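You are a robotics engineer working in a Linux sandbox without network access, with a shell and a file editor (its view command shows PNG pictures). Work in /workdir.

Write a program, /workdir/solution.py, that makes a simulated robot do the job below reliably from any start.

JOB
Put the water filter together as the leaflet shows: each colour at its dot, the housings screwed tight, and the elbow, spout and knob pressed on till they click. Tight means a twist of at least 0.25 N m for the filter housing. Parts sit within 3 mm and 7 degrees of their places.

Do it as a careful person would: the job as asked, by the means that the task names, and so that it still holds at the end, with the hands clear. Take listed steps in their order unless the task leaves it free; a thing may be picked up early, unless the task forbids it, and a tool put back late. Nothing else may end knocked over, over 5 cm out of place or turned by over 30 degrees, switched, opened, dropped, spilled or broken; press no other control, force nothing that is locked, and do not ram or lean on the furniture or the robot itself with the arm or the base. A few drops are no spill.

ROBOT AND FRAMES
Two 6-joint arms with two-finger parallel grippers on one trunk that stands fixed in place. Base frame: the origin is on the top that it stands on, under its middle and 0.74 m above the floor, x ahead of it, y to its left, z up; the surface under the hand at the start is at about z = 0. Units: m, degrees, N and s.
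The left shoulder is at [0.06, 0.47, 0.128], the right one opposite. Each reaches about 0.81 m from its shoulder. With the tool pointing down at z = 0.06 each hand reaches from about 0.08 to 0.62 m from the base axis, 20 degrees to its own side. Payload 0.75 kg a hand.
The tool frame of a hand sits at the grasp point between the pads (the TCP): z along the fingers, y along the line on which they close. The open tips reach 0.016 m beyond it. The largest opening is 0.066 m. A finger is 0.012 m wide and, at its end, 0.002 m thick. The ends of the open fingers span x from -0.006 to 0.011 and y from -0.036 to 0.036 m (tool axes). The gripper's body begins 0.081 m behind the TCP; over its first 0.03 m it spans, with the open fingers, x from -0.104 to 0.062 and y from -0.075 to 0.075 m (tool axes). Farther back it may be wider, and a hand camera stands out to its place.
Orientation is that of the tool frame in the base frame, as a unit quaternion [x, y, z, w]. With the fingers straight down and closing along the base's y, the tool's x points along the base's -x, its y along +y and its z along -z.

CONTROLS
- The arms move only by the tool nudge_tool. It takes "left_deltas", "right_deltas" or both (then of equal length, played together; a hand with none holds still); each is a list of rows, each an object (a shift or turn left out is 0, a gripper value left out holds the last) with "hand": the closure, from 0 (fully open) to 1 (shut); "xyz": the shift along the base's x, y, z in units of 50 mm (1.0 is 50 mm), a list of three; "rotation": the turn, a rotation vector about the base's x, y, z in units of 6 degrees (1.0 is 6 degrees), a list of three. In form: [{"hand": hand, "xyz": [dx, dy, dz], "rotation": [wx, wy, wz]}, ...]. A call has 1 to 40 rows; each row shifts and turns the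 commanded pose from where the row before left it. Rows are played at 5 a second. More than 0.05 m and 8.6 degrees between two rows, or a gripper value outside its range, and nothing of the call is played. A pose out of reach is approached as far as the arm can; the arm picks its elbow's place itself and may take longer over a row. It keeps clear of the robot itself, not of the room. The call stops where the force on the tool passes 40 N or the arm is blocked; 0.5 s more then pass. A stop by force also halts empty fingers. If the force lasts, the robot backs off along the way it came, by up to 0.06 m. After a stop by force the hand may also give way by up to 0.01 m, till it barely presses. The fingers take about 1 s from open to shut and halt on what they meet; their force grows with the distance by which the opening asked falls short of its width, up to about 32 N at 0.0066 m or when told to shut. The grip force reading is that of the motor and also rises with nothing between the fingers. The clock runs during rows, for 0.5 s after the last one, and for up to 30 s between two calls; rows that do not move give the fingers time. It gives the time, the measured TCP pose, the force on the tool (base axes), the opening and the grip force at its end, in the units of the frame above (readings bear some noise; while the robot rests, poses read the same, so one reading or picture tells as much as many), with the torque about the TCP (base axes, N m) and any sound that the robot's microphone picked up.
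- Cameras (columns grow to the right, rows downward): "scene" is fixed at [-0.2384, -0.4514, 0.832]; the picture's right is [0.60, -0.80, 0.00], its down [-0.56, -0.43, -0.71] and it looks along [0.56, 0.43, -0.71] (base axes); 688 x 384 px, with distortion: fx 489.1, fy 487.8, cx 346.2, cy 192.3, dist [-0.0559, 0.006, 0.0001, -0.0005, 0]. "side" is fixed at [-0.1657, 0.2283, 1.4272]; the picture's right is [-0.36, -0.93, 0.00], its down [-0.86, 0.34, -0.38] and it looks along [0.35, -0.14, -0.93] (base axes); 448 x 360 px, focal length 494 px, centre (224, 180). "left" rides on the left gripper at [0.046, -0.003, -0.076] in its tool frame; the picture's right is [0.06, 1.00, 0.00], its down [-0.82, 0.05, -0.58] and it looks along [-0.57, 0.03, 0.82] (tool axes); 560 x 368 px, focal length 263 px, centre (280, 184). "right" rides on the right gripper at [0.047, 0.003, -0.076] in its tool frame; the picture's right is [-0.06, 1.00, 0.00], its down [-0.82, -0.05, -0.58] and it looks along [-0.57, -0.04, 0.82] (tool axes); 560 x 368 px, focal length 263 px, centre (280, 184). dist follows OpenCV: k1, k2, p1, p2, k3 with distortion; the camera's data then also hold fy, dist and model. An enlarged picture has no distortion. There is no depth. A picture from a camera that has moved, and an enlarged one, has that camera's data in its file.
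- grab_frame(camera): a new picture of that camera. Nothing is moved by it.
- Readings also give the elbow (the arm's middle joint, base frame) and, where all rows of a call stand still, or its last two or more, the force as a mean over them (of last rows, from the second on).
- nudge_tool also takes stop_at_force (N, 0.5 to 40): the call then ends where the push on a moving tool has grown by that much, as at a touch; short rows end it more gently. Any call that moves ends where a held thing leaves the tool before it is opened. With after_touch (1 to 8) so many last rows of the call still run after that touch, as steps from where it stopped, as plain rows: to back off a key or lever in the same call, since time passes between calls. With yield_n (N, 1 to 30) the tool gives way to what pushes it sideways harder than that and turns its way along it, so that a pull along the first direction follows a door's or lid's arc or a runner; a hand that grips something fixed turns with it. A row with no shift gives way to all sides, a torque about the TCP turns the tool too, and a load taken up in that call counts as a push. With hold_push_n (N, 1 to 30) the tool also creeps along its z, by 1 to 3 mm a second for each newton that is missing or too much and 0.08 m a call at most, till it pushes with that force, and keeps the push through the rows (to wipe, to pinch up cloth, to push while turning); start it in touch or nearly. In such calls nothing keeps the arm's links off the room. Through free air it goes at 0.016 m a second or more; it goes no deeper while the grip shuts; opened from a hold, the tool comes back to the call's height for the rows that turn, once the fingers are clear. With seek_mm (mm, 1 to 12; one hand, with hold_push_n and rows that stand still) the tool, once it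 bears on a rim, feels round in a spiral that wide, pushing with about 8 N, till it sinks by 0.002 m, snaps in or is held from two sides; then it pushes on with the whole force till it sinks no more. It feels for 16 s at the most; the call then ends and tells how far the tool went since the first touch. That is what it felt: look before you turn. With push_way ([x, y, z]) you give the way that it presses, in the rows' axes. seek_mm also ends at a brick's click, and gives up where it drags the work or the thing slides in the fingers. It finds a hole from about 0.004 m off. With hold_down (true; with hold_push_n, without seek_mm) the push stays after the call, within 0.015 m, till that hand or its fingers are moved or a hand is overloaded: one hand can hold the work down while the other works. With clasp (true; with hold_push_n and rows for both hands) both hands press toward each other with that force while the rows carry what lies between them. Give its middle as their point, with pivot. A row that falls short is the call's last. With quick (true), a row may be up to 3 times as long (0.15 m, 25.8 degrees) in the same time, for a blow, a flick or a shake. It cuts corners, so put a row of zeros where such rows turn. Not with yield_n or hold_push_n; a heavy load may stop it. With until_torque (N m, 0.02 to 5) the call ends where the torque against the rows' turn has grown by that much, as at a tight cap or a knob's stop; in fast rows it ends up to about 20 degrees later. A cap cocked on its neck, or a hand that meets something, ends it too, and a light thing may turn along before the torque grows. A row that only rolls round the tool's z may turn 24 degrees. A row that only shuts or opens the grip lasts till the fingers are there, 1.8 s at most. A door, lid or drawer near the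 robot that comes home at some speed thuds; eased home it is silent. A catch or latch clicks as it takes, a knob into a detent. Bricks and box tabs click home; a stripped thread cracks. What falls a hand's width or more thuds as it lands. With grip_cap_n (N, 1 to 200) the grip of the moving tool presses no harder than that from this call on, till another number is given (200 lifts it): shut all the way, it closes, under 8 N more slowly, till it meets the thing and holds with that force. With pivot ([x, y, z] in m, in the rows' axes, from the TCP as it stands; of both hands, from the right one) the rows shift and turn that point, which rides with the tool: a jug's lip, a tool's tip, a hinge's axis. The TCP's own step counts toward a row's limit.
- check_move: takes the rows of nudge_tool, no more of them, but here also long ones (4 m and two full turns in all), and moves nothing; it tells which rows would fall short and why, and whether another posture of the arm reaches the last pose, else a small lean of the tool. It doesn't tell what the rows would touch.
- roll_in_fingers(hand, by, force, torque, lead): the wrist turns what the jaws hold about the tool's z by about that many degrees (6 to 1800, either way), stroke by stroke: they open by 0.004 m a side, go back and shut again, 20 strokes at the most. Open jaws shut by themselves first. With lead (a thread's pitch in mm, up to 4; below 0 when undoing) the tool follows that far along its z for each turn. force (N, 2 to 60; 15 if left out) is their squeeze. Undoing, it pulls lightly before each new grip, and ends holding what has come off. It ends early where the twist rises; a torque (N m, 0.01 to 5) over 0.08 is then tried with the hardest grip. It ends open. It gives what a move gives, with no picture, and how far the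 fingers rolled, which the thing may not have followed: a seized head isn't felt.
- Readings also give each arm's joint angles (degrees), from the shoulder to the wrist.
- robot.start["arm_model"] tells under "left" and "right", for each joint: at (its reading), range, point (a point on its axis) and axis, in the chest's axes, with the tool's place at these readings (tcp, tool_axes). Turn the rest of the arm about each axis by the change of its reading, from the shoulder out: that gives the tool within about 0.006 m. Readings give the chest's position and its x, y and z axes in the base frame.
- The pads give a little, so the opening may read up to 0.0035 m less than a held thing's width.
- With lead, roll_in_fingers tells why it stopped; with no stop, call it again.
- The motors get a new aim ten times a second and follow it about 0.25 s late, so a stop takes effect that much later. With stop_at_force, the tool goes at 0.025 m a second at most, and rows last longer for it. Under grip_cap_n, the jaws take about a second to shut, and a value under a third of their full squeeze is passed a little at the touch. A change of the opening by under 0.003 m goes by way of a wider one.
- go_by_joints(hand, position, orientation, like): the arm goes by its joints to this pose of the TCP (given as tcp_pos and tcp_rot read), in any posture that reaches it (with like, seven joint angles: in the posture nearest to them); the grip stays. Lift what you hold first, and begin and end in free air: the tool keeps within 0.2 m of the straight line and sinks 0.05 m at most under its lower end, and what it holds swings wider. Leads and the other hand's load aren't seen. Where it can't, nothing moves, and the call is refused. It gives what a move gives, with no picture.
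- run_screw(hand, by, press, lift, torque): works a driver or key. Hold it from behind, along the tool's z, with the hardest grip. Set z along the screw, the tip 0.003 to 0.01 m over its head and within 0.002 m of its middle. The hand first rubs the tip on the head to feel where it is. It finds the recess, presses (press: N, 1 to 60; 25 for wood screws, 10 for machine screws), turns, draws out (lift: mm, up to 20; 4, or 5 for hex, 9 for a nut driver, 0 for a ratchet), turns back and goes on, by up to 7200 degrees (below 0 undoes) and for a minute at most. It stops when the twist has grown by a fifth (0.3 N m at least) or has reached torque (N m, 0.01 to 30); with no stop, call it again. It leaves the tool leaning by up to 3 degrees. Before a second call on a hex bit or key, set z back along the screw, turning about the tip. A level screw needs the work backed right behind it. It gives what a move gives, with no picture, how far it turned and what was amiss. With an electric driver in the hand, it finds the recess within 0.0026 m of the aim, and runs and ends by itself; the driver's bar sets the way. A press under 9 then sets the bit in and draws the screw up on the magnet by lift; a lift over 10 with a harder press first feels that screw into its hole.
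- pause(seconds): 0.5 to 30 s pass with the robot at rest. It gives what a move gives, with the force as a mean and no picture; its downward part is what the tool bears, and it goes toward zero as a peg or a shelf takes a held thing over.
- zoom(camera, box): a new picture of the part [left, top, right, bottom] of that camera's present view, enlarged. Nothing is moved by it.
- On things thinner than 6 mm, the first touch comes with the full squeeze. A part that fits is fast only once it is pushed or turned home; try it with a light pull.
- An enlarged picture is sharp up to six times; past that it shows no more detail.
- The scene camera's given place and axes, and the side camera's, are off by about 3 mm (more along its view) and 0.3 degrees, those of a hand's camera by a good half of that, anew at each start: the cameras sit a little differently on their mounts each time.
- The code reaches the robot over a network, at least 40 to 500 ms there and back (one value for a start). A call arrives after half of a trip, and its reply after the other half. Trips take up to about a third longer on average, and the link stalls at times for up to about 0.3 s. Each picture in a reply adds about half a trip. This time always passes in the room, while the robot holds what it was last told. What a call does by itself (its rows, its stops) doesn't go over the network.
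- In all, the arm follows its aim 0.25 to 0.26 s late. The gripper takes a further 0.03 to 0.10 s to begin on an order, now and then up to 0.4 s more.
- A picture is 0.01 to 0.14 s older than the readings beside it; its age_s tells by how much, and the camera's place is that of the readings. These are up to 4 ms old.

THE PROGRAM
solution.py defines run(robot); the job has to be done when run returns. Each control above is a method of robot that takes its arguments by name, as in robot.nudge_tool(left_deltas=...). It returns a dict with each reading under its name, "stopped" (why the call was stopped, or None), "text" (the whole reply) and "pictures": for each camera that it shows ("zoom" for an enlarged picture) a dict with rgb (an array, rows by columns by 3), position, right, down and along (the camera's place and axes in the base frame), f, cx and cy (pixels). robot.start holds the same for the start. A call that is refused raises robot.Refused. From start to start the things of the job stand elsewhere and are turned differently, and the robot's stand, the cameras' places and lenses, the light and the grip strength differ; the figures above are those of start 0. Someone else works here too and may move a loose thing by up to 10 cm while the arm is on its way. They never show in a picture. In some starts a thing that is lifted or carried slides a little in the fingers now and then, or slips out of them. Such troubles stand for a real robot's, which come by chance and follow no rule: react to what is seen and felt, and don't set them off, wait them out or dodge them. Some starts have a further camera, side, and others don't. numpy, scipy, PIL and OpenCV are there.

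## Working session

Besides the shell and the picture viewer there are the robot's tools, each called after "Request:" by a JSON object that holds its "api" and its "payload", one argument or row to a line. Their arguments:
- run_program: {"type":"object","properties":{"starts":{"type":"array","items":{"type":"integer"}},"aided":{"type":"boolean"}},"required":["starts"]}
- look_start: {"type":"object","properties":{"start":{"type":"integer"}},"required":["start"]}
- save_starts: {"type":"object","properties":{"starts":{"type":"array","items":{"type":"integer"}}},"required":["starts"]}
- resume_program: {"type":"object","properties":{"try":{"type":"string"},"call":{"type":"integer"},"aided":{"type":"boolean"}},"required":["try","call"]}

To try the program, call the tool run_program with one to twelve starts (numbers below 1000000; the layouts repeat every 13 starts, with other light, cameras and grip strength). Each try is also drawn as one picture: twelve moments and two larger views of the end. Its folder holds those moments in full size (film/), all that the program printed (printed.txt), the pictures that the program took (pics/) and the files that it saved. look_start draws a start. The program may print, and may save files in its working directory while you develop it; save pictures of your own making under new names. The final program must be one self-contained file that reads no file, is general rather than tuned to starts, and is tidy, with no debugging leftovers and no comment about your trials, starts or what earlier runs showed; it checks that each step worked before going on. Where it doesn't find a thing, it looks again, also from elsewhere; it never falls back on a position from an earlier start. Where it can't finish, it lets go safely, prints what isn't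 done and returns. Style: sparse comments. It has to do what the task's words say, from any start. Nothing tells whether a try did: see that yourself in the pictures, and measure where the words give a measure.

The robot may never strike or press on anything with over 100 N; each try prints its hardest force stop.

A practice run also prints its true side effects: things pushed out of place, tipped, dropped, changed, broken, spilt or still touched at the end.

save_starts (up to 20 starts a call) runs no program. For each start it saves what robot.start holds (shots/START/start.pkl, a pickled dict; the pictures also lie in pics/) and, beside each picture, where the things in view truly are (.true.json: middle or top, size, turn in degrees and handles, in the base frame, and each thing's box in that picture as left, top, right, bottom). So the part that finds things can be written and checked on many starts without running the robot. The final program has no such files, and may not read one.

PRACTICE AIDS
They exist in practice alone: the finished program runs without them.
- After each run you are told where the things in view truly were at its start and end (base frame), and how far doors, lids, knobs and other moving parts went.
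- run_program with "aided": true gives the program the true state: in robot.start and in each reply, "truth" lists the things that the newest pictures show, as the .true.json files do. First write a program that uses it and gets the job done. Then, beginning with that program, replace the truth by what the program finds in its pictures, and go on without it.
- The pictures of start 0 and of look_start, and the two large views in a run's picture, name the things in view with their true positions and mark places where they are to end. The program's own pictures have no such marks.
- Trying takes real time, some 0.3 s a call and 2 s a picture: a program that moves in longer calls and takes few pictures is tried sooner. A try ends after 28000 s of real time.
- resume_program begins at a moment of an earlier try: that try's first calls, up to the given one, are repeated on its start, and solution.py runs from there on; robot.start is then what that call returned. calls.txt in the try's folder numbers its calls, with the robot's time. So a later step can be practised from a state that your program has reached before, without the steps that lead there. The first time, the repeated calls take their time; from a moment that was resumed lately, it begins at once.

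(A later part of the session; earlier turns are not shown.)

```bash
cd /workdir/dev; cat src/k_job.py
```

```text
# ---------------------------------------------------------------- the job

CARTRIDGES = {-85: 'sediment cartridge', 0: 'carbon cartridge', 85: 'mineral cartridge'}
PITCH, THREAD = 2 * MM, 1090 * DEG
TIGHT, TIGHT_ENOUGH = 0.34, 0.27  # N m beyond the wrist's own friction


class Seat:
    """A part's place on the base (mm, degrees); it meets its guide at entry above that, and is free of all at rise."""

    def __init__(self, kind, x, y, z, entry, rise=0, yaw=0):
        self.kind, self.place = kind, pose(rot_z(yaw * DEG), np.array([x, y, z]) * MM)
        self.entry, self.rise = entry * MM, (max(entry, rise) + 9) * MM
        self.done, self.tries = False, 0
        self.part, self.lift, self.left = None, 0.0, THREAD  # a housing not yet tight, its height and the turn to go


def leaflet_steps():
    return [[Seat('seal', x, 31, 27, 12.5, 35) for x in CARTRIDGES],
            [Seat('washer', x, 31, 39.5, 22.5) for x in CARTRIDGES],
            [Seat(kind, x, 31, 45, 17) for x, kind in CARTRIDGES.items()],
            [Seat('cap', x, 31, 100, 7) for x in CARTRIDGES],
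            [Seat('housing', x, 31, 31, 81) for x in (0, -85, 85)],
            [Seat('flow limiter', -100, -42, 34, 8.5), Seat('check valve', 100, -42, 34, 8.5)],
            [Seat('elbow', -100, -42, 26.5, 15.7, 26, 180), Seat('spout', 100, -42, 26.5, 15.7, 26)],
            [Seat('knob', 0, -42, 27, 13)]]


class Job(Handling):
    def __init__(self, robot):
        super().__init__(robot)
        self.steps = leaflet_steps()
        self.seats = sum(self.steps, [])
        self.upset = False

    def mark(self, seat, done):
        """Notes whether a seat is filled; what is in place counts as part of the base."""
        seat.done, seat.part = done, None
        self.placed, self.base.shape = [Thing(s.kind, s.place) for s in self.seats if s.done], BASE
        for part in self.placed:
            self.base.shape = self.base.shape.joined(part.shape, part.T)

    def sits(self, arm, seat, part):
        """Whether the part is seen on its seat; a housing may still stand high on its thread."""
        housing = part.kind == 'housing'
        off = self.misfit(arm, part, moved(seat.place, UP * seat.lift))
        if off is None or norm(off[:2]) > 2.5 * MM or norm(off[3:5]) > max(5.5 * DEG, 2.6 * MM / part.shape.reach):
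            return False
        if housing:
            seat.lift += off[2]
        return -3 * MM < seat.lift < 8 * MM if housing else -4.5 * MM < off[2] < 2.6 * MM

    def accept(self, seat, part):
        if part.kind == 'housing' and seat.part is None:
            seat.part = part
        else:
            self.parts.remove(part)
            self.mark(seat, True)
            self.note('DONE', seat.kind) #D
        self.busy = None

    def fill(self, seat):
        """Moves a part onto the seat, or to a spare spot from which that is easier."""
        loose = [t for t in self.parts if t.kind == seat.kind and all(s.part is not t for s in self.seats)]
        if not loose:
            raise Trouble(f'no {seat.kind} is to be seen')
        moves = [(plan(self, t, self.base.T @ seat.place, seat.rise), t) for t in loose]
        move, part = min(moves, key=lambda m: m[0].cost - 10 * bool(ground(self.base, m[1].centre)))
        self.busy, arm = part, move.arm
        if arm is None and self.doubts(part):
            self.upset = True
            return self.shove(part)
        if arm is None:
            raise Trouble(f'no grip on the {seat.kind} is within reach')
        self.note('PLAN', seat.kind, seat.place[:2, 3] * 1e3, arm.side, move.final, move.cost, angle_between(move.take[:3, 2], -UP) / DEG, angle_between(move.put[:3, 2], -UP) / DEG, part.centre * 1e3) #D
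        part.T = move.start.part.T
        end = move.put @ inv(move.take) @ part.T
        self.pick(arm, part, move.take)
        if not move.final:
            return self.set_down(arm, end)
        self.sounds = ''
        T = self.start_in(arm, seat, end)
        foot = apply(arm.grasp, (0, 0, 0))
        if part.kind == 'housing':
            self.enter(arm, T, 9 * MM)
            seat.lift, seat.left = 6 * MM, THREAD
        elif part.kind in PRESSED:
            self.press_on(arm, foot, T)
        elif part.kind != 'washer':
            arm.lower(foot, T[:3, 3] - UP * 1.5 * MM, 0.005, steer=False, patience=0.007)
            self.note('down', (apply(arm.T, foot) - T[:3, 3])[2] * 1e3, arm.force) #D
        self.let_go(arm)
        if not self.sits(arm, seat, part) and 'snap' not in self.sounds:
            raise Trouble(f'the {part.kind} is not in its seat')
        self.accept(seat, part)

    def press_on(self, arm, foot, T):
        arm.lower(foot, T[:3, 3] + UP * 4 * MM, 0.004, steer=False, patience=0.004)
        for _ in range(11):
            if 'snap' in self.sounds or norm((apply(arm.T, foot) - T[:3, 3])[:2]) > 9 * MM:
                break
            arm.plumb(-UP * 3 * MM, foot)
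            self.note('press', (apply(arm.T, foot) - T[:3, 3]) * 1e3, arm.force) #D
        if 'snap' not in self.sounds:
            raise Trouble(f'the {arm.held.kind} does not click')

    def screw(self, seat):
        """Turns the housing stroke by stroke, and at the end by little, till it is tight."""
        self.busy = part = seat.part
        arm, grip, twists = plan_strokes(self, part)
        first, last = twists[0], twists[-1]
        self.note('strokes', arm.side, angle_between(grip[:3, 2], -UP) / DEG, (first - last) / DEG) #D

        def tool(twist):
            return pose(rot_z(twist), part.T[:3, 3]) @ grip

        def turn(start, stop, down=0.0, free=True):
            angles = np.linspace(start, stop, int(np.ceil(abs(stop - start) / (15.1 * DEG))) + 2)[1:]
            arm.sweep((moved(tool(a), -UP * down) for a in angles), free=free)

        self.park(self.other(arm))
        arm.grip(OPEN)
        at = middle = (first + last) / 2
        self.travel(arm, arm.nearly(backed(tool(at), 0.035)))
        self.sight_upright(arm, part)
        arm.line(tool(at), 0.008)
        idle, peak, slips, end = [0.09], 0.0, 0, min(seat.left, 0) - 450 * DEG
        while peak < TIGHT and slips < 3 and seat.left > end:
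            turn(at, first)
            self.sight_upright(arm, part)
            arm.lower(TIP, apply(tool(first), TIP) + UP * 3 * MM, 0.005)
            arm.trim(TIP, apply(tool(first), TIP) - UP * 3 * MM, 1.5 * MM)
            arm.grip(0)
            at, width, loads = first, arm.gap, [0.0, 0.0]
            down = tool(0)[2, 3] - arm.T[2, 3] + (4 if len(idle) == 1 else 2) * MM
            while at > last + DEG and peak < TIGHT:
                step = min(np.clip(seat.left - 45 * DEG, (5 if peak > 0.1 else 9) * DEG, 61 * DEG), at - last)
                turn(at, at - step, down, free=False)
                at, seat.left = at - step, seat.left - step
                self.note('  turn', seat.left / DEG, arm.twist, arm.force, (apply(arm.T, TIP) - apply(tool(at), TIP)) * 1e3, arm.gap * 1e3) #D
                loads.append(arm.twist - np.median(idle))
                idle += [arm.twist] * int(seat.left > 60 * DEG)
                peak = max(peak, loads[-1])
                if arm.gap < width - 0.8 * MM or 0.2 < loads[-3] > loads[-1] - 0.015:
                    slips += peak > 0.15
                    break
            arm.grip(OPEN)
        turn(at, middle)
        arm.line(backed(arm.T, 0.04), 0.01)
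        seat.lift = max(0.0, seat.left / (360 * DEG) * PITCH)
        self.note('screwed', peak, slips, seat.left / DEG) #D
        if not self.sits(arm, seat, part) or seat.lift > 2 * MM or peak < TIGHT_ENOUGH:
            raise Trouble('the housing is not tight')
        self.accept(seat, part)

    def sight_upright(self, arm, part):
        """Follows a housing, and the base under it, between the open fingers."""
        view, before = self.picture(arm.side), part.T
        top, middle = UP * 0.8 * part.shape.height, part.centre
        for reach in (0.005, 0.003):
            fit(part, [view], self.things(part), reach, [0.003, 0.003, 0.002, 0.03, 0.03, 0.01], before)
        self.note('upright', part.score, (part.T[:3, 3] - before[:3, 3]) * 1e3, part.axis, view=view, thing=part) #D
        if part.score < 0.85 * part.shape.close:
            raise Trouble(f'the {part.kind} is not where it was')
        part.T = pose(None, apply(part.T, top) - top)
        self.calibration.x[self.calibration.base][:2] += 0.7 * (part.centre - middle)[:2]
        self.calibration.loosen_base(norm((part.centre - middle)[:2]))
        self.base.T = self.calibration.base_pose()

    def free_hands(self):
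        for arm in self.arms.values():
            if arm.holds():
                self.put_aside(arm)
            elif arm.gap < OPEN - 0.003 or apply(arm.T, TIP)[2] < TALLEST:
                arm.held = None
                arm.sync()
                if arm.gap > 0.002:  # shut fingers may stand within a ring
                    arm.grip(max(arm.gap, opening(self.busy.shape)) if self.busy else OPEN)
                with contextlib.suppress(Trouble):
                    arm.line(backed(arm.T, 0.03), 0.01)
            self.lift_clear(arm)
            arm.grip(OPEN)

    def stacks(self):
        """The seats at each place of the base, from the bottom up."""
        places = sorted({tuple(s.place[:2, 3]) for s in self.seats})
        return [[s for s in self.seats if tuple(s.place[:2, 3]) == place] for place in places]

    def check_empty_seats(self):
        """Looks whether a missing part has fallen into its seat."""
        for stack in self.stacks():
            seat = next((s for s in stack if not s.done), None)
            if seat and not seat.part and seat.kind in self.missing() and seat.kind not in PRESSED:
                self.check_seat(seat)

    def check_filled_seats(self):
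        """Looks for parts that were knocked off their seats; one counts as such if it is then found loose."""
        for stack in self.stacks():
            for seat in [s for s in stack if s.done or s.part][::-1]:
                if seat.kind in PRESSED or seat.kind == 'housing' or self.check_seat(seat):
                    break
                gone = Thing(seat.kind, self.base.T @ seat.place)
                self.lost.append(gone)
                self.search(gone.centre)
                if seat.kind in self.missing():
                    self.mark(seat, True)
                if seat.done or any(norm(t.centre - gone.centre) < 0.02 for t in self.parts):
                    break

    def check_seat(self, seat):
        part, was_done, misses = Thing(seat.kind, self.base.T @ seat.place), seat.done, 0
        with self.warily():
            arm = self.nearest(part.centre)
        self.mark(seat, False)
        self.parts.append(part)
        for turn in (0, 70, -70, 120):
            with contextlib.suppress(Trouble), self.warily():
                self.look(arm, part.centre, 0.24, turn=turn, below=16)
                seat.lift = 3 * MM * (seat.kind == 'housing')
                if self.sits(arm, seat, part):
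                    seat.left = min(seat.left, seat.lift / PITCH * 360 * DEG - 100 * DEG)
                    self.accept(seat, part)
                    return True
                misses += 1
            if misses > was_done:
                break
        self.parts.remove(part)
        self.mark(seat, was_done and misses < 2)
        return seat.done

    def recover(self):
        """Frees the hands, checks the base and finds what has gone astray."""
        kept = any(arm.holds() for arm in self.arms.values())
        spot = self.base.centre if self.busy is None else self.busy.centre
        self.free_hands()
        if self.busy in self.parts and not kept:
            self.parts.remove(self.busy)
            self.lost.append(self.busy)
            for seat in self.seats:
                seat.part = None if seat.part is self.busy else seat.part
        at_base = (np.abs(apply(inv(self.base.T), spot)[:2]) < BASE.box[:2] + 0.06).all()
        if at_base:
            with self.warily():
                self.locate_base()
            self.check_empty_seats()
        self.search(spot)
        if at_base:
            self.check_filled_seats()
        self.busy, self.upset = None, False

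    def assemble(self):
        for _ in range(120):
            waiting = next((step for step in self.steps if not all(s.done for s in step)), None)
            if waiting is None:
                return
            seat = min((s for s in waiting if not s.done), key=lambda s: s.tries // 5)
            seat.tries += 1
            if seat.tries > 18:
                return
            try:
                if self.upset:
                    self.recover()
                elif seat.part:
                    self.screw(seat)
                else:
                    self.fill(seat)
            except Trouble as trouble:
                print(f'Trouble: {trouble}.')
                self.note('TROUBLE', trouble, *[np.r_[apply(a.T, TIP) * 1e3, a.gap * 1e3] for a in self.arms.values()]) #D
                self.upset = True
            self.robot.progress(self) #D

    def withdraw(self):
        with contextlib.suppress(Trouble):
            self.free_hands()
        for arm in self.arms.values():
            with contextlib.suppress(Trouble):
                self.park(arm)


def run(robot):
    job = Job(robot)
    try:
        job.survey()
        job.assemble()
    except Trouble as trouble:
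        print(f'Trouble: {trouble}.')
    job.withdraw()
    undone = [seat.kind for seat in job.seats if not seat.done]
    print('Not done: ' + ', '.join(undone) if undone else 'The filter is put together.')
```

```bash
cd /workdir/dev; cat src/i_plan.py src/j_handle.py
```

```text
# ---------------------------------------------------------------- choosing grips

# How far above its foot (mm) the fingers may take each part; the first is the best.
GRIP_HEIGHTS = {'seal': (0,), 'washer': (0,), 'cap': (6,), 'housing': (68, 78, 52), 'flow limiter': (13.5,), 'check valve': (13.5,),
                'elbow': (18, 26), 'spout': (26, 18), 'knob': (11,), 'sediment cartridge': (42, 52),
                'carbon cartridge': (42, 52), 'mineral cartridge': (42, 52)}
PITCHES = np.array([0, 8, 15, 22, 29, 36, 44, 52, 60, 68, -10, -20, -30, -40]) * DEG
ACROSS = np.array([90, 105, 75, 120, 60, 135, 45, 150, -90, -105, -75, -120, -60, -135]) * DEG
TWISTS = np.arange(0, 360, 15) * DEG
LIFT = 0.02


def gripping(pitch, height):
    """The tool's pose in the frame of a part that it holds; flat rings are taken with the tips at their foot."""
    R, lean = downward(0, pitch), np.sin(pitch)
    if height == 0:
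        return pose(R, UP * (4.7 - 4 * abs(lean)) * abs(lean) * MM - R @ (TIP + [4 * MM * lean, 0, 0]))
    return pose(R, UP * height * MM - R @ (TIP - UP * 3 * MM))


def aligned(shape, T, like):
    """The pose T, a round part's being twisted about its axis to be nearest to like."""
    M = T[:3, :3].T @ like[:3, :3]
    return T if len(shape.tube) else T @ pose(rot_z(np.arctan2(M[1, 0] - M[0, 1], M[0, 0] + M[1, 1])))


def opening(shape):
    return min(2 * shape.radius + 0.014, OPEN)


def backed(T, distance):
    return moved(T, -distance * T[:3, 2])


def stand_off(part, tool):
    """How far back from a grip the fingers are clear of the part, and the camera sees it well."""
    points = apply(inv(tool) @ part.T, part.shape.hull)
    return max(TIP[2] - points[np.abs(points[:, 0]) < 0.03, 2].min() + 0.016, 0.04)


class Site:
    """A pose at which a part is taken or put down; it comes to or leaves it straight down or up, by rise."""

    def __init__(self, rig, part, T, rise=LIFT, turnable=True):
        self.part, self.rise, self.turnable, self.costs = Thing(part.kind, T), rise + part.shape.slide, turnable, {}
        self.tried = [tool for tool in rig.tried if norm(tool[:3, 3] - self.part.centre) < 0.06]
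        self.obstacles = Obstacles(rig.board, rig.things(rig.board, part))

    def cost(self, arm, grip, twists):
        """The cost of the best way for the hand to be here with that grip, and the tool's pose for it."""
        key = arm.side, grip.tobytes(), tuple(twists)
        if key not in self.costs:
            options, best = [], (np.inf, None)
            for twist in twists:
                T = self.part.T @ pose(rot_z(twist)) @ grip
                q = arm.solve(T, exact=False) if T[2, 2] < -0.3 else None
                if q is not None:
                    near = np.minimum(q - JOINT_LOW, JOINT_HIGH - q)
                    skew = abs(T[2, 1]) if self.part.axis[2] < 0.99 else 0
                    failed = sum(norm(T[:3, :3] - tool[:3, :3]) < 0.5 for tool in self.tried)
                    options.append((0.6 * np.exp(-near / (8 * DEG)).sum() + 0.04 * (q[3] ** 2 + q[5] ** 2) + 8 * skew ** 2 + failed, T))
            for cost, T in sorted(options, key=lambda o: o[0]):
                if cost >= best[0]:
                    break
                best = min(best, (cost + self.crowding(arm, T), T), key=lambda o: o[0])
            self.costs[key] = best
        return self.costs[key]

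    def crowding(self, arm, T):
        back, worst = stand_off(self.part, T), 0
        poses = [moved(T, UP * 3 * MM), backed(T, back), moved(T, UP * self.rise), backed(T, back / 2), backed(T, back / 5)]
        path = [arm.solve(p, exact=False) for p in poses]
        if any(q is None or np.abs(q - path[0]).max() > 60 * DEG for q in path):
            return np.inf
        for i, q in enumerate(path):
            balls = arm.balls(q, opening(self.part.shape))
            room = self.obstacles.clearance(balls)
            fingers, body = room[-len(FINGER_BALLS):], room[:-len(FINGER_BALLS)].min()
            if i == 0:
                lifted = self.obstacles.clearance(balls[-len(FINGER_BALLS):] + [0, 0, 4 * MM, 0])
                fingers = np.where(lifted - fingers > 3.9 * MM, fingers + 4 * MM * (fingers > 2.3 * MM), fingers)
            if fingers.min() < 1.5 * MM or body < 3 * MM or arm.folded(balls) < 0.005:
                return np.inf
            worst = max(worst, 2 * np.exp(-fingers.min() / (2 * MM)) + 2 * np.exp(-body / (6 * MM)))
        if norm(T[:2, 3] - SHOULDER[arm.side][:2]) < 0.26:
            worst += 8 * np.exp(-arm.cramped(path[0], opening(self.part.shape)) / (4 * MM))
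        return worst


def grips_for(part, across=False):
    """Grips, from its top or across it, as (cost, the tool's pose in the part's frame, the twists that are left free)."""
    shape, grips = part.shape, []
    heights, pitches = ((shape.height / 2 / MM,), ACROSS) if across else (GRIP_HEIGHTS[part.kind], PITCHES)
    for (i, height), pitch in itertools.product(enumerate(heights), pitches):
        cost = 0.15 * i + ((abs(pitch) - across * np.pi / 2) / (35 * DEG)) ** 2 * (1 if pitch > 0 else 1.5)
        grip = gripping(pitch, height)
        hand = np.vstack([HAND_BALLS, finger_balls(2 * shape.radius + 0.004)])
        for twist in TWISTS if len(shape.tube) else (0,):
            T = pose(rot_z(twist)) @ grip
            balls = placed(T, hand)
            tube = (norm(balls[:, None, :3] - shape.tube[:, :3], axis=2) - balls[:, 3:] - shape.tube[:, 3]).min(initial=1)
            beside, beyond = norm(balls[:, :2], axis=1) - shape.radius, np.abs(balls[:, 2] - shape.height / 2) - shape.height / 2
            if tube > 4 * MM and (np.maximum(beside, beyond) - balls[:, 3]).min() > 0:
                grips.append((cost + np.exp(-tube / (4 * MM)), T, (0,) if len(shape.tube) else TWISTS))
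    return grips


class Move:
    """One grip that carries a part from a site to another."""

    def __init__(self, cost=np.inf, arm=None, start=None, take=None, end=None, put=None):
        self.cost, self.arm, self.start, self.take, self.end, self.put = cost, arm, start, take, end, put


def best_move(arms, grips, starts, end, weight=1.0):
    best = Move()
    for (cost, grip, twists), arm, start in itertools.product(sorted(grips, key=lambda g: g[0]), arms, starts):
        if weight * cost < best.cost:
            first, take = start.cost(arm, grip, twists)
            if weight * cost + first < best.cost:
                second, put = end.cost(arm, grip, TWISTS if end.turnable else twists)
                if weight * cost + first + second < best.cost:
                    best = Move(weight * cost + first + second, arm, start, take, end, put)
    return best


def plan_strokes(rig, part):
    """The arm, the grip and the run of its twists, clockwise, that turn the standing part best."""
    site, best = Site(rig, part, pose(None, part.T[:3, 3])), (0, None)
    for arm, pitch in itertools.product(rig.arms.values(), np.arange(0, 30, 4) * DEG):
        grip, runs = gripping(pitch, 75), [[]]
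        for twist in heading(part.centre - SHOULDER[arm.side]) + np.arange(90, -91, -15) * DEG:
            q = arm.solve(site.part.T @ pose(rot_z(twist)) @ grip, exact=False)
            if q is not None and q[2] > 40 * DEG and arm.clearance(q, site.obstacles, OPEN) > 0.008:
                runs[-1].append(twist)
            else:
                runs.append([])
        run = max(runs, key=len)
        best = max(best, ((len(run) - 1) * np.exp(-pitch / (25 * DEG)), (arm, grip, run)), key=lambda option: option[0])
    if best[1] is None:
        raise Trouble(f'there is no room to turn the {part.kind}')
    return best[1]


def spare_spots(rig, part, places, count, lying=False):
    """Level spots with free room, within easy reach of the arms nearest to the places."""
    grid = np.mgrid[0.08:0.52:0.02, -0.42:0.43:0.02, 0:0:1j].reshape(3, -1).T
    size = part.shape.reach if lying else part.shape.radius
    levels = ground(rig.board, grid[:, None] + (size + 0.012) * circle(8))
    grid[:, 2] = levels[:, 0]
    grid = grid[np.ptp(levels, axis=1) == 0]
    room = free_room(grid, rig.things(part), rig.board) - size
    shoulders = [min(SHOULDER.values(), key=lambda s: norm(s - p)) for p in places]
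    cost = sum(np.maximum(np.abs(norm((grid - s)[:, :2], axis=1) - 0.39) - 0.09, 0) for s in shoulders)
    cost += 1.5 * np.maximum(0.07 - room, 0) + 0.03 * norm(grid - places[0], axis=1)
    cost[room < 0.018] = np.inf
    spots = []
    while len(spots) < count and cost.min() < np.inf:
        spots.append(grid[cost.argmin()])
        cost[norm(grid - spots[-1], axis=1) < 0.05] = np.inf
    return spots


def plan_laying(rig, part, starts):
    """A move that lays the part on its side in such a way that it can then be stood up."""
    arms, across, grips = list(rig.arms.values()), grips_for(part, across=True), grips_for(part)
    level = rot(unit(np.cross(UP, part.axis + (1e-3, 0, 0))) * (np.pi / 2 - angle_between(part.axis, UP))) @ part.T[:3, :3]
    best, total = Move(), np.inf
    for spot in spare_spots(rig, part, (part.centre,), 5, lying=True):
        standing = Site(rig, part, pose(None, spot))
        for yaw in TWISTS[::3] if total > 1.5 else ():
            lying = Site(rig, part, resting(part.kind, rot_z(yaw) @ level, spot, spot[2]).T, turnable=False)
            first = best_move(arms, across, starts, lying, 0.4)
            if first.cost < total:
                cost = first.cost + best_move(arms, grips, [lying], standing, 0.2).cost
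                if cost < total:
                    best, total = first, cost
    return best, total + 6


def plan_shove(rig, part):
    """An arm, and the poses in which its shut fingers push the part to where it has more room."""
    others, skin = rig.things(rig.board, part), apply(part.T, part.shape.hull)
    obstacles, itself = Obstacles(rig.board, others), Obstacles(rig.board, [part], bare=True)
    shifts = np.vstack([length * circle(4) @ rot_z(heading(part.axis)).T for length in (0.05, 0.08, 0.11)])
    room = np.minimum(free_room(part.centre + shifts, others, rig.board), 0.08) - 0.1 * norm(shifts, axis=1)
    for shift in shifts[np.argsort(-room)]:
        track = skin + np.multiply.outer(np.linspace(0, 1, 5), shift)[:, None]
        gaps = [free_room(points, others, rig.board).min() for points in track]
        off_table = (track[-1] < apply(rig.board.T, TABLE_TOP[0]) + [0.02, 0.02, -1]).any()
        if off_table or min(gaps) < min(gaps[0], 0) - 3 * MM or (track[..., 2] < ground(rig.board, track) - 4 * MM).any():
            continue
        behind = part.centre + unit(shift) * (((skin - part.centre) @ unit(shift)).min() - 0.025)
        behind[2] = skin[:, 2].min() + max(0.8 * min(part.shape.radius, part.shape.height / 2), 4 * MM)
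        points = np.vstack([behind + UP * 0.07, behind + UP * 0.03, along(behind, behind + shift + 0.015 * unit(shift), 5)])
        for pitch, arm, yaw in itertools.product(np.array([0, 15, -15, 30, -30, 45, -45]) * DEG, rig.arms.values(), TWISTS[::2]):
            R = downward(yaw, pitch)
            path = [arm.solve(pose(R, point - R @ TIP), exact=False) for point in points]
            if all(q is not None for q in path) and np.abs(np.diff(path, axis=0)).max() < 40 * DEG:
                if min(arm.clearance(q, itself, 0) for q in path[:3]) > 2 * MM:
                    if min(min(arm.clearance(q, obstacles, 0), arm.cramped(q, 0)) for q in path) > 2 * MM:
                        return arm, [pose(R, point - R @ TIP) for point in points]
    raise Trouble(f'the {part.kind} is out of reach')


def plan(rig, part, seat, rise):
    """The next move that brings the part toward its seat: straight there, or by way of a spare spot."""
    shape, arms, grips = part.shape, list(rig.arms.values()), grips_for(part)
    poses = [part.T, flipped(shape, part.T)] if shape.two_ended else [part.T]
    starts = [Site(rig, part, T) for T in poses]
    end = Site(rig, part, seat, rise, turnable=False)
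    care = 5 if part.kind == 'washer' else 2
    best = best_move(arms, grips, starts, end, care)
    total = best.cost
    if total > 1.6:
        for spot in spare_spots(rig, part, (part.centre, seat[:3, 3]), 7):
            middle = Site(rig, part, pose(None, spot))
            first = best_move(arms, grips, starts, middle, 0.2)
            if first.cost + 1 < total:
                turned = first.put @ inv(first.take) @ first.start.part.T
                cost = first.cost + 1 + best_move(arms, grips, [Site(rig, part, turned)], end, care).cost
                if cost < total:
                    best, total = first, cost
    if total > 7 and part.axis[2] < 0.8:
        best, total = min((best, total), plan_laying(rig, part, starts), key=lambda option: option[1])
    best.final, best.cost = best.end is end, total
    return best


# ---------------------------------------------------------------- handling parts

class Handling(Survey):
    def close_up(self, arm, part):
        """A picture from the hand and an enlargement of the part in it."""
        wide = self.picture(arm.side)
        return wide, self.enlarged(wide, part.centre, 0.008 + 1.1 * part.shape.reach)

    def sight_part(self, arm, part, reach):
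        """Refines a loose part's pose from where the hand is."""
        wide, close = self.close_up(arm, part)
        before, others = part.T, self.things(part)
        edges = Edges(wide, part, others)
        if reach > 0.005 and len(edges) > 12:
            part.T = moved(part.T, wide.shift_for(part.centre, edges.best_shift(reach)[0]))
        tilt = 0.02 if part.axis[2] > 0.998 else 0.1
        spread, anchor = [0.008, 0.008, 0.002, tilt, tilt, 0.2], part.T
        fit(part, [wide], others, 0.005, spread, anchor)
        fit(part, [close], others, 0.002, spread, anchor)
        part.T = aligned(part.shape, part.T, before)
        self.note('sight', part.kind, part.score, (part.T[:3, 3] - before[:3, 3]) * 1e3, 'z', part.T[2, 3] * 1e3, 'tilt', angle_between(part.axis, UP) / DEG, view=close, thing=part) #D
        if part.score < part.shape.close * 0.7 ** self.doubts(part):
            part.T = before
            raise Trouble(f'the {part.kind} is not where it was')
        if reversed_ends(part, [close]) > 0.08:
            part.T, self.busy = flipped(part.shape, part.T), None
            raise Trouble(f'the {part.kind} is the other way up')

    def sight_held(self, arm, view):
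        """Measures how the part sits in the fingers, where it may have slid or swung."""
        part, tool = arm.held, self.calibration.tool(arm.side, view.q)
        anchor, others, tips = tool @ arm.grasp, self.things(part), apply(tool, TIP)
        axes = np.c_[unit(np.cross(tool[:3, 1], anchor[:3, 2])), tool[:3, 1], anchor[:3, 2]]

        def settled(slide, swing):
            guess = moved(pose(rot(tool[:3, 1] * swing * DEG), tips) @ pose(None, -tips) @ anchor, -UP * slide)
            option = part.at(guess)
            for reach in (0.004, 0.0015):
                fit(option, [view], others, reach, [0.004, 0.001, 0.004, 1.5 * DEG, 8 * DEG, 8 * DEG], guess, axes)
            return option

        best = settled(0, 0)
        if best.score < max(0.45, 0.75 * part.score):
            slips = [settled(slide, swing) for slide in np.arange(0, 0.4 * part.shape.height, 0.005) for swing in (0, -15, 15, -32, 32)]
            best = max([best] + [t for t in slips if t.score > best.score + 0.1], key=lambda t: t.score)
        part.T, part.score, part.edges = best.T, best.score, best.edges
        self.note('held', part.kind, part.score, axes.T @ (part.centre - apply(anchor, part.shape.middle)) * 1e3, axes.T @ rot_vector(part.T[:3, :3] @ anchor[:3, :3].T) / DEG, view=view, thing=part) #D
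        arm.grasp = inv(tool) @ part.T

    def local_base(self, view):
        """The base's pose as this one picture shows it, so that the arm's own errors cancel."""
        for spread, reach in ((0.7 * MM, 0.005), (0.01, 0.02)):
            self.calibration.loosen_base(spread)
            if self.sight_base(view, reach):
                break
        else:
            self.note('nobase', view=view, thing=self.base) #D
            raise Trouble('the base is not where it was')
        base = self.base.at(self.base.T)
        fit(base, [view], self.things(self.base), 0.003, np.r_[[0.002] * 3, [0.2 * DEG] * 2, 0.4 * DEG])
        self.note('base', base.score, self.calibration.surprise, (base.T[:3, 3] - self.base.T[:3, 3]) * 1e3, self.calibration.x[44:47], view=view, thing=base) #D
        return base

    def base_view(self, arm, view):
        """The view, or if that shows too little of the base, one from farther back."""
        for _ in range(2):
            if len(Edges(view, self.base, self.things(self.base))) > 80:
                break
            self.travel(arm, arm.nearly(moved(arm.T, 0.055 * unit(arm.T[:3, 0] * [1, 1, 0]) + 0.015 * UP)))
            view = self.picture(arm.side)
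            self.note('peek') #D
        return view

    def misfit(self, arm, part, place):
        """How far the part is from that place on the base, as a shift and a turn; None if it is not to be seen there."""
        part.T = self.base.T @ place
        wide = self.base_view(arm, self.picture(arm.side))
        base = self.local_base(wide)
        close = self.enlarged(wide, part.centre, 0.008 + 1.1 * part.shape.reach)
        part.T = anchor = base.T @ place
        for reach in (0.004, 0.0015):
            fit(part, [close], [base] + self.things(part, self.base), reach, [0.001, 0.001, 0.005, 0.1, 0.1, 0.2], anchor)
        off = log_pose(inv(anchor) @ part.T)
        self.note('seated', part.kind, part.score, off[:3] * 1e3, off[3:] / DEG, view=close, thing=part) #D
        return off if part.score > 0.8 * min(part.shape.close, part.shape.least) else None

    def pick(self, arm, part, take):
        grip = inv(part.T) @ take
        self.park(self.other(arm))
        arm.grip(opening(part.shape))
        self.travel(arm, arm.nearly(backed(take, stand_off(part, take))))
        self.sight_part(arm, part, 0.015)
        near = max(stand_off(part, part.T @ grip) - 0.03, 0.012)
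        arm.line(backed(part.T @ grip, near))
        self.sight_part(arm, part, 0.003)
        take = part.T @ grip
        self.tried.append(take)
        arm.line(moved(take, UP * 4 * MM), 0.008)
        arm.trim(TIP, apply(take, TIP), 1.2 * MM)
        miss = arm.lower(TIP, apply(take, TIP) - UP * MM * (part.shape.height < 0.007), 0.004, steer=False)
        if miss > 4 * MM:
            raise Trouble(f'the fingers do not get down to the {part.kind}')
        before = (arm.T[:3, 3] - take[:3, 3]) * 1e3 #D
        arm.grip(0)
        self.note('grip', miss * 1e3, before, (arm.T[:3, 3] - take[:3, 3]) * 1e3, 'gap', arm.gap * 1e3, self.robot.last[arm.side + '_grip_force']) #D
        arm.grasp = inv(arm.T) @ part.T
        arm.grasp[1, 3] -= apply(arm.grasp, (0, 0, inv(arm.grasp)[2, 3]))[1]
        arm.held = part
        if arm.holds():
            arm.line(moved(arm.T, UP * max(0.02, self.depth(part) + 0.008)), 0.008)
        if not arm.holds():
            raise Trouble(f'the {part.kind} is not in the fingers')
        self.tried.pop()

    def shove(self, part):
        arm, poses = plan_shove(self, part)
        self.note('SHOVE', arm.side, apply(poses[2], TIP) * 1e3, apply(poses[-1], TIP) * 1e3, poses[0][:3, 2]) #D
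        self.park(self.other(arm))
        arm.grip(0)
        self.travel(arm, arm.nearly(poses[0]))
        arm.line(poses[2], 0.01)
        arm.line(poses[-1], 0.005)
        arm.line(poses[-2], 0.01)
        part.T = moved(part.T, (poses[-1] - poses[2])[:3, 3] * 0.8)

    def depth(self, part):
        """How far the part must rise to be off whatever pin of the base it sits on."""
        low = apply(part.T, part.shape.hull)[:, 2].min()
        cones = self.base.shape.cones
        under = norm(apply(self.base.T, cones[:, :3])[:, :2] - part.T[:2, 3], axis=1) < part.shape.radius
        return cones[under, 3].max(initial=0) + self.base.T[2, 3] - low

    def carrying(self, arm, T):
        """The tool's pose that has the held part at T."""
        return aligned(arm.held.shape, T, arm.T @ arm.grasp) @ inv(arm.grasp)

    def bring(self, arm, T, rise):
        """Carries the held part to above T, and measures how it sits in the fingers."""
        self.travel(arm, arm.nearly(moved(T @ inv(arm.grasp), UP * (rise + arm.held.shape.slide))))
        wide, close = self.close_up(arm, arm.held)
        self.sight_held(arm, close)
        return wide

    def let_go(self, arm):
        part, arm.held = arm.held, None
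        arm.grip(opening(part.shape))
        arm.line(backed(arm.T, stand_off(part, arm.T)), 0.01)

    def set_down(self, arm, T):
        part = arm.held
        self.bring(arm, T, LIFT)
        arm.line(self.carrying(arm, moved(T, UP * 6 * MM)), 0.006)
        arm.lower(apply(arm.grasp, (0, 0, 0)), T[:3, 3] - UP * MM, 0.004, steer=False, patience=0.005)
        part.T = aligned(part.shape, pose(T[:3, :3], np.r_[part.T[:2, 3], T[2, 3]]), part.T)
        self.let_go(arm)

    def put_aside(self, arm):
        """Stands the held part on a spare spot; if it sits too far askew for that, lays it there as it comes."""
        part = arm.held
        self.lift_clear(arm)
        places = part.centre, SHOULDER[arm.side]
        upright = [Site(self, part, pose(None, spot)).cost(arm, inv(arm.grasp), TWISTS) for spot in spare_spots(self, part, places, 7)]
        _, put = min(upright, key=lambda option: option[0], default=(0, None))
        if put is not None:
            return self.set_down(arm, put @ arm.grasp)
        for spot, pitch in itertools.product(spare_spots(self, part, places, 7, lying=True), (0, 20, 40)):
            T = resting(part.kind, downward(heading(spot - SHOULDER[arm.side]), pitch * DEG) @ arm.grasp[:3, :3], spot, spot[2] + 0.004).T
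            if Site(self, part, T).cost(arm, inv(arm.grasp), (0,))[1] is not None:
                return self.set_down(arm, T)
        raise Trouble(f'there is no room to put the {part.kind} down')

    def enter(self, arm, T, entry):
        """Lowers the held part till its foot is just past the entry of its seat T; True if it got there."""
        part, foot = arm.held, apply(arm.grasp, (0, 0, 0))
        goal = self.carrying(arm, moved(T, UP * (entry + 8 * MM)))
        shift = goal[:3, 3] - arm.T[:3, 3]
        if norm(shift[:2]) > 0.005 or abs(shift[2]) > 0.007 or norm(log_pose(inv(goal) @ arm.T)[3:]) > 2 * DEG:
            arm.line(goal, 0.006)
        gate = T[:3, 3] + UP * (entry + 4.5 * MM)
        arm.lower(foot, gate, 0.004)
        arm.trim(foot, gate)
        left = arm.lower(foot, T[:3, 3] + UP * (entry - 3.5 * MM), 0.004, patience=0.007)
        self.note('enter', left * 1e3, (part.T[:3, 3] - T[:3, 3]) * 1e3, angle_between(part.axis, T[:3, 2]) / DEG, arm.force) #D
        return left < (1.3 if part.kind == 'washer' else 2) * MM

    def start_in(self, arm, seat, end):
        """Brings the held part to its seat and starts it there; returns the seat's pose as the hand sees it."""
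        part = arm.held
        wide, lean, aside = self.bring(arm, end, seat.rise), np.zeros(3), np.zeros(3)
        self.tried.append(end @ inv(arm.grasp))
        view = self.base_view(arm, wide)
        base = self.local_base(view)
        if view is not wide or norm((base.T @ seat.place - part.T)[:2, 3]) > 0.012:
            self.bring(arm, aligned(part.shape, base.T @ seat.place, part.T), seat.rise)
        for _ in range(4):
            T = moved(base.T @ seat.place, aside)
            entered = self.enter(arm, T, seat.entry)
            before = part.T
            self.sight_held(arm, self.close_up(arm, part)[1])
            tipping = (part.axis - before[:3, 2]) * [1, 1, 0]
            if entered and (part.kind in PRESSED or (norm(tipping) < 7 * DEG and part.T[2, 3] - before[2, 3] < 2.5 * MM)):
                self.tried.pop()
                return T
            lean, aside = lean + tipping, aside - 0.9 * MM * unit(tipping) * (norm(tipping) > 2.5 * DEG)
            arm.line(moved(arm.T, UP * 0.014), 0.006)
            if norm(lean) > 12 * DEG:
                break
            wide, close = self.close_up(arm, part)
            self.sight_held(arm, close)
            if len(Edges(wide, self.base, self.things(self.base))) > 80:
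                base = self.local_base(wide)
        raise Trouble(f'the {part.kind} does not go in')
```

```bash
cd /workdir/dev; cat src/h_survey.py; cat t32.py; sed -n 1,80p src/g_parts.py
```

```text
TABLE_LOW, TABLE_HIGH = (0.02, -0.56), (0.66, 0.58)
SCAN = (0.47, 0.27), (0.5, 0.45), (0.3, 0.42), (0.18, 0.3), (0.15, 0.1), (0.3, 0.2)
CORNERS = (0.62, 0.3), (0.62, 0.5), (0.22, 0.55), (0.04, 0.25), (0.5, 0.05)
WANTED = {'housing': 3, 'cap': 3, 'mineral cartridge': 1, 'washer': 3, 'flow limiter': 1, 'check valve': 1,
          'carbon cartridge': 1, 'seal': 3, 'knob': 1, 'sediment cartridge': 1, 'elbow': 1, 'spout': 1}


class Survey(Rig):
    def first_look(self):
        """Finds the board, the leaflet and the base with the fixed cameras; returns their enlarged pictures."""
        views = [self.picture(camera) for camera in self.fixed]
        self.board = find_board(views)
        self.leaflet = find_leaflet(views, self.board)
        for arm in self.arms.values():
            arm.sync()
            self.sight_fingers(arm, self.picture(arm.side))
        self.base, views = self.seek_base(BASE)
        self.calibration.free_base(self.base.T, 0.02)
        for camera in self.fixed:
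            for view in self.tiles(camera, self.base.centre - 0.02, self.base.centre + 0.02, 1200)[:1]:
                views.append(view)
                self.sight_base(view, 0.015)
        return views

    def seek_base(self, shape):
        """The base as the fixed cameras show it, and their pictures; the arms may have to move out of their way."""
        views = []
        for waist, lean in ((0, 0), (0, 28), (-35, 15)):
            for arm in self.arms.values():
                self.park(arm, waist, lean)
            views += self.overview(TABLE_LOW, TABLE_HIGH)
            base = find_base(views, self.things(self.base), shape)
            if base is not None:
                return base, views
        raise Trouble('the base is not to be seen')

    def calibrate(self, arm):
        """Looks at the base from varied postures; returns the pictures."""
        views, sighted = [], 0
        near = self.base.centre + 0.04 * unit((SHOULDER[arm.side] - self.base.centre) * [1, 1, 0])
        for distance, turn, pitch, below in ((0.36, 0, 10, 20), (0.3, 60, 0, 16), (0.3, 130, -20, 16), (0.27, 0, -10, 14),
                                             (0.3, -70, 10, 16), (0.36, -25, 35, 20), (0.27, 25, 30, 16)):
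            try:
                views.append(self.look(arm, near, distance, turn=turn * np.sign(SHOULDER[arm.side][1]), pitch=pitch, below=below))
            except Trouble:
                continue
            self.sight_fingers(arm, views[-1])
            sighted += self.sight_base(views[-1], 0.05 if sighted < 1 else 0.02 if sighted < 4 else 0.01)
        if sighted < 4:
            raise Trouble(f'the {arm.side} hand camera does not find the base')
        return views

    def scan(self, arm, turn=0.0, spots=SCAN):
        """Pictures of the arm's half of the table."""
        views = []
        for x, y in spots:
            try:
                views.append(self.look(arm, (x, y * np.sign(SHOULDER[arm.side][1]), 0), 0.34, turn=turn, pitch=0, below=17))
            except Trouble:
                continue
        return views

    def missing(self):
        there = [t.kind for t in self.parts + self.placed]
        return {kind: count - there.count(kind) for kind, count in WANTED.items() if count > there.count(kind)}

    def doubts(self, part):
        """How often a part at this very place has not borne a closer look."""
        return sum(t.kind == part.kind and norm(t.centre - part.centre) < 0.008 for t in self.lost)

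    def gather(self, views, area=(TABLE_LOW, TABLE_HIGH), doubts=1, shadowy=False):
        """Adds the missing parts that the views show."""
        for view in views:
            view.refresh()
            view.shadowy = shadowy
        placed = [t.at(self.base.T @ t.T) for t in self.placed]
        for kind, count in self.missing().items():
            lost = [t for t in self.lost if t.kind == kind]
            spare = any(self.doubts(t) > 1 for t in lost)
            found = find_parts(kind, count + spare, views, self.things(), placed, area, astray=bool(lost))
            found = [t for t in found if self.doubts(t) <= doubts and t.score > t.shape.least + 0.1 * shadowy]
            found = sorted(found, key=lambda t: 0.15 * self.doubts(t) - t.score)[:count]
            self.parts += found
            for t in found: self.note('found', kind, t.score, t.centre * 1e3, angle_between(t.axis, UP) / DEG) #D
        for view in views:
            view.maps = {}

    def lift_clear(self, arm):
        tip = apply(arm.T, TIP)[2] - (arm.held.shape.reach if arm.held else 0)
        goal = arm.raised(arm.q, TALLEST + 0.03 - tip) if tip < TALLEST + 0.02 else None
        if goal is not None:
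            self.travel(arm, goal)

    @contextlib.contextmanager
    def warily(self):
        """While parts are astray, the hands keep above the tallest."""
        for arm in self.arms.values():
            self.lift_clear(arm)
        self.floor = TALLEST
        try:
            yield
        finally:
            self.floor = 0

    def nearest(self, spot):
        """The arm that is nearer to the spot; the other one makes way."""
        arm = min(self.arms.values(), key=lambda a: norm(SHOULDER[a.side] - spot))
        self.park(self.other(arm))
        return arm

    def locate_base(self):
        arm = self.nearest(self.base.centre)
        view, shape = self.look(arm, self.base.centre, 0.34, below=17), self.base.shape
        self.calibration.loosen_base(0.01)
        if not self.sight_base(view, 0.02):
            found = find_base([view], self.things(self.base), shape) or self.seek_base(shape)[0]
            self.calibration.free_base(found.T, 0.01)
            self.base.T = found.T

    def search(self, spot=None):
        """Looks for the missing parts: first about the spot, then over the whole table."""
        edges = [apply(self.board.T, corner)[:2] for corner in TABLE_TOP]
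        if spot is not None and self.missing():
            spot, views = np.r_[spot[:2], 0.03], []
            with self.warily():
                arm = self.nearest(spot)
                for turn, pitch in ((-60, 0), (60, 0), (0, 20)):
                    with contextlib.suppress(Trouble):
                        views.append(self.look(arm, spot, 0.3, turn=turn, pitch=pitch, below=16))
                self.park(arm)
            views += self.overview(spot - 0.1, spot + 0.1)
            self.gather(views, (np.maximum(spot[:2] - 0.16, edges[0]), np.minimum(spot[:2] + 0.16, edges[1])))
        for turn, lean, spots in ((30, 0, SCAN), (-40, 20, SCAN + CORNERS)):
            if self.missing():
                views = []
                with self.warily():
                    for arm in self.arms.values():
                        self.park(self.other(arm))
                        views += self.scan(arm, turn, spots)
                    for arm in self.arms.values():
                        self.park(arm, -lean, lean)
                views += self.overview(*edges)
                for shadowy in (False, True):
                    self.gather(views, edges, 9, shadowy)

    def survey(self):
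        views = self.first_look()
        for arm in self.arms.values():
            views += self.calibrate(arm) + self.scan(arm)
            self.park(arm)
        for view in views:
            view.refresh()
        fit(self.board, views, self.things(self.board), 0.008, LEVEL, doubt=0.002)
        self.leaflet = find_leaflet(views + list(self.fixed.values()), self.board)
        self.gather(views)
        self.floor = 0
        self.search()


from ds import *
import harness,sol,sys
rig,n=pickle.load(open('/workdir/runs/037_start24/ck/c1253.ck','rb'))
for t in rig.parts: t.shape=sol.SHAPES[t.kind]
rig.mark(rig.seats[0],True)
for t in rig.parts+rig.lost: print(t.kind,(t.centre*1e3).round(),t.axis)
part=min([t for t in rig.parts if t.kind=='housing'],key=lambda t:norm(t.centre-[.14,.36,0]))
if part not in rig.parts: rig.parts.append(part)
seat=[s for s in rig.seats if not s.done][0]
for k in range(3):
    t0=time.time(); move=plan(rig,part,rig.base.T@seat.place,seat.rise); print('plan',move.arm and move.arm.side,move.cost,time.time()-t0)
    if move.arm: break
    t0=time.time(); arm,poses=plan_shove(rig,part); print(arm.side,apply(poses[2],TIP),apply(poses[-1],TIP),poses[0][:3,:3],time.time()-t0)
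    d=(poses[-1]-poses[2])[:3,3]; part.T=moved(part.T,d-.025*unit(d)); print(part.centre)
def ground(slab, points):
    """The slab's thickness where it is under the points."""
    return slab.shape.height * (np.abs(apply(inv(slab.T), points)[..., :2]) < slab.shape.box[:2]).all(-1)


def resting(kind, R, spot, level):
    """A part turned by R, its middle over the spot and its lowest point at that level."""
    shape = SHAPES[kind]
    low = ((shape.hull - shape.middle) @ R[2]).min()
    return Thing(kind, pose(R, np.r_[spot[:2], level - low] - R @ shape.middle))


@functools.cache
def attitudes(kind):
    """Rotations that sample the ways a part may be turned; which of them are neighbours; and its skin in each."""
    shape = SHAPES[kind]
    either = shape.two_ended or (kind in MOUTHS and not len(shape.tube))
    turns = np.array([tipped(azimuth, tilt) @ rot_z(twist - azimuth)
                      for tilt in np.arange(0, 91 if either else 181, 15) * DEG
                      for azimuth in np.linspace(0, 360, int(17.5 * np.sin(tilt)) + 1, endpoint=False) * DEG
                      for twist in np.arange(0, 360, 24 if len(shape.tube) else 360) * DEG
                      if not (either and tilt > 89 * DEG and azimuth > 179 * DEG)])
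    alike = turns[:, :, 2] @ turns[:, :, 2].T
    near = (np.abs(alike) if either else alike) > np.cos(22 * DEG)
    if len(shape.tube):
        near &= turns[:, :, 0] @ turns[:, :, 0].T > np.cos(30 * DEG)
    waist = [shape.radius * circle(16) + UP * z for z in np.arange(0.015, shape.height - 0.01, 0.015)]
    skin = np.vstack([shape.hull] + waist)[::1 + 2 * (len(shape.tube) > 0)]
    return turns, near, ((skin - shape.middle) @ turns.transpose(0, 2, 1)).astype(np.float32)


def rest_poses(kind, spot, things):
    """The poses in which a part could come to rest about that spot, on whatever is there."""
    turns, near, skins = attitudes(kind)
    cell, half = 0.002, SHAPES[kind].reach + 0.015
    grid = np.moveaxis(np.mgrid[-half:half:cell, -half:half:cell], 0, -1)
    rays = np.c_[grid.reshape(-1, 2), np.full(grid.size // 2, -20)]
    relief = 20 * (1 - cast(things, np.r_[spot[:2], 20], rays)[0]).reshape(grid.shape[:2])
    options = {}
    for shift in np.r_[[[0, 0]], 0.008 * circle(4)[:, :2]]:
        at = np.rint((skins[..., :2] + shift + half) / cell).astype(int)
        rest = (relief[at[..., 0], at[..., 1]] - skins[..., 2]).max(1)
        weight = rest + 0.25 * skins[..., 2].mean(1)
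        for i in np.flatnonzero(weight < np.where(near, weight, np.inf).min(1) + 0.3 * MM):
            centre = np.r_[spot[:2] + shift, rest[i]]
            options.setdefault((i, round(rest[i] / 0.008)), Thing(kind, pose(turns[i], centre - turns[i] @ SHAPES[kind].middle)))
    return list(options.values())


def best_views(views, spot, size, things, count):
    """The views that show the spot best, from directions that differ."""
    ranked, screens = [], [t for t in things if t.kind == 'leaflet']
    for view in views:
        uv, depth = view.project(spot + size * np.r_[circle(8), [UP, 0 * UP]])
        reached, _, which = cast(screens, view.origin, view.rays(uv))
        share = (view.shows(uv) & ((which < 0) | (reached > depth))).mean()
        if share > 0.5 and depth[0] > 0.04:
            ranked.append([share ** 3 * min(view.f / depth[0], 1600), unit(view.origin - spot), view])
    chosen = []
    while ranked and len(chosen) < count:
        ranked.sort(key=lambda entry: entry[0])
        _, way, view = ranked.pop()
        chosen.append(view)
        for entry in ranked:
            entry[0] *= min(1, 0.05 + angle_between(way, entry[1]) / (25 * DEG))
    return chosen


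def free_room(points, things, board):
    """How far the points are, sideways, from anything but the board."""
    balls = np.c_[points[:, :2], np.full((len(points), 2), (0.015, 0))]
    return Obstacles(board, [t for t in things if t is not board], floor=-1, bare=True).clearance(balls)


def likely_spots(colour, level, half, views, things, area, count, astray):
    """Spots where the views agree on a patch of that colour and half size; what has gone astray may be on the base too."""
    (low, high), board, base = area, things[0], next(t for t in things if t.kind == 'base')
    cell = np.clip(half / 4, 0.003, 0.006)
    grid = np.moveaxis(np.mgrid[low[0]:high[0]:cell, low[1]:high[1]:cell, 0:0:1j][..., 0], 0, -1)
    grid[..., 2] = ground(board, grid) + level + astray * (ground(base, grid) * 1.2)
```

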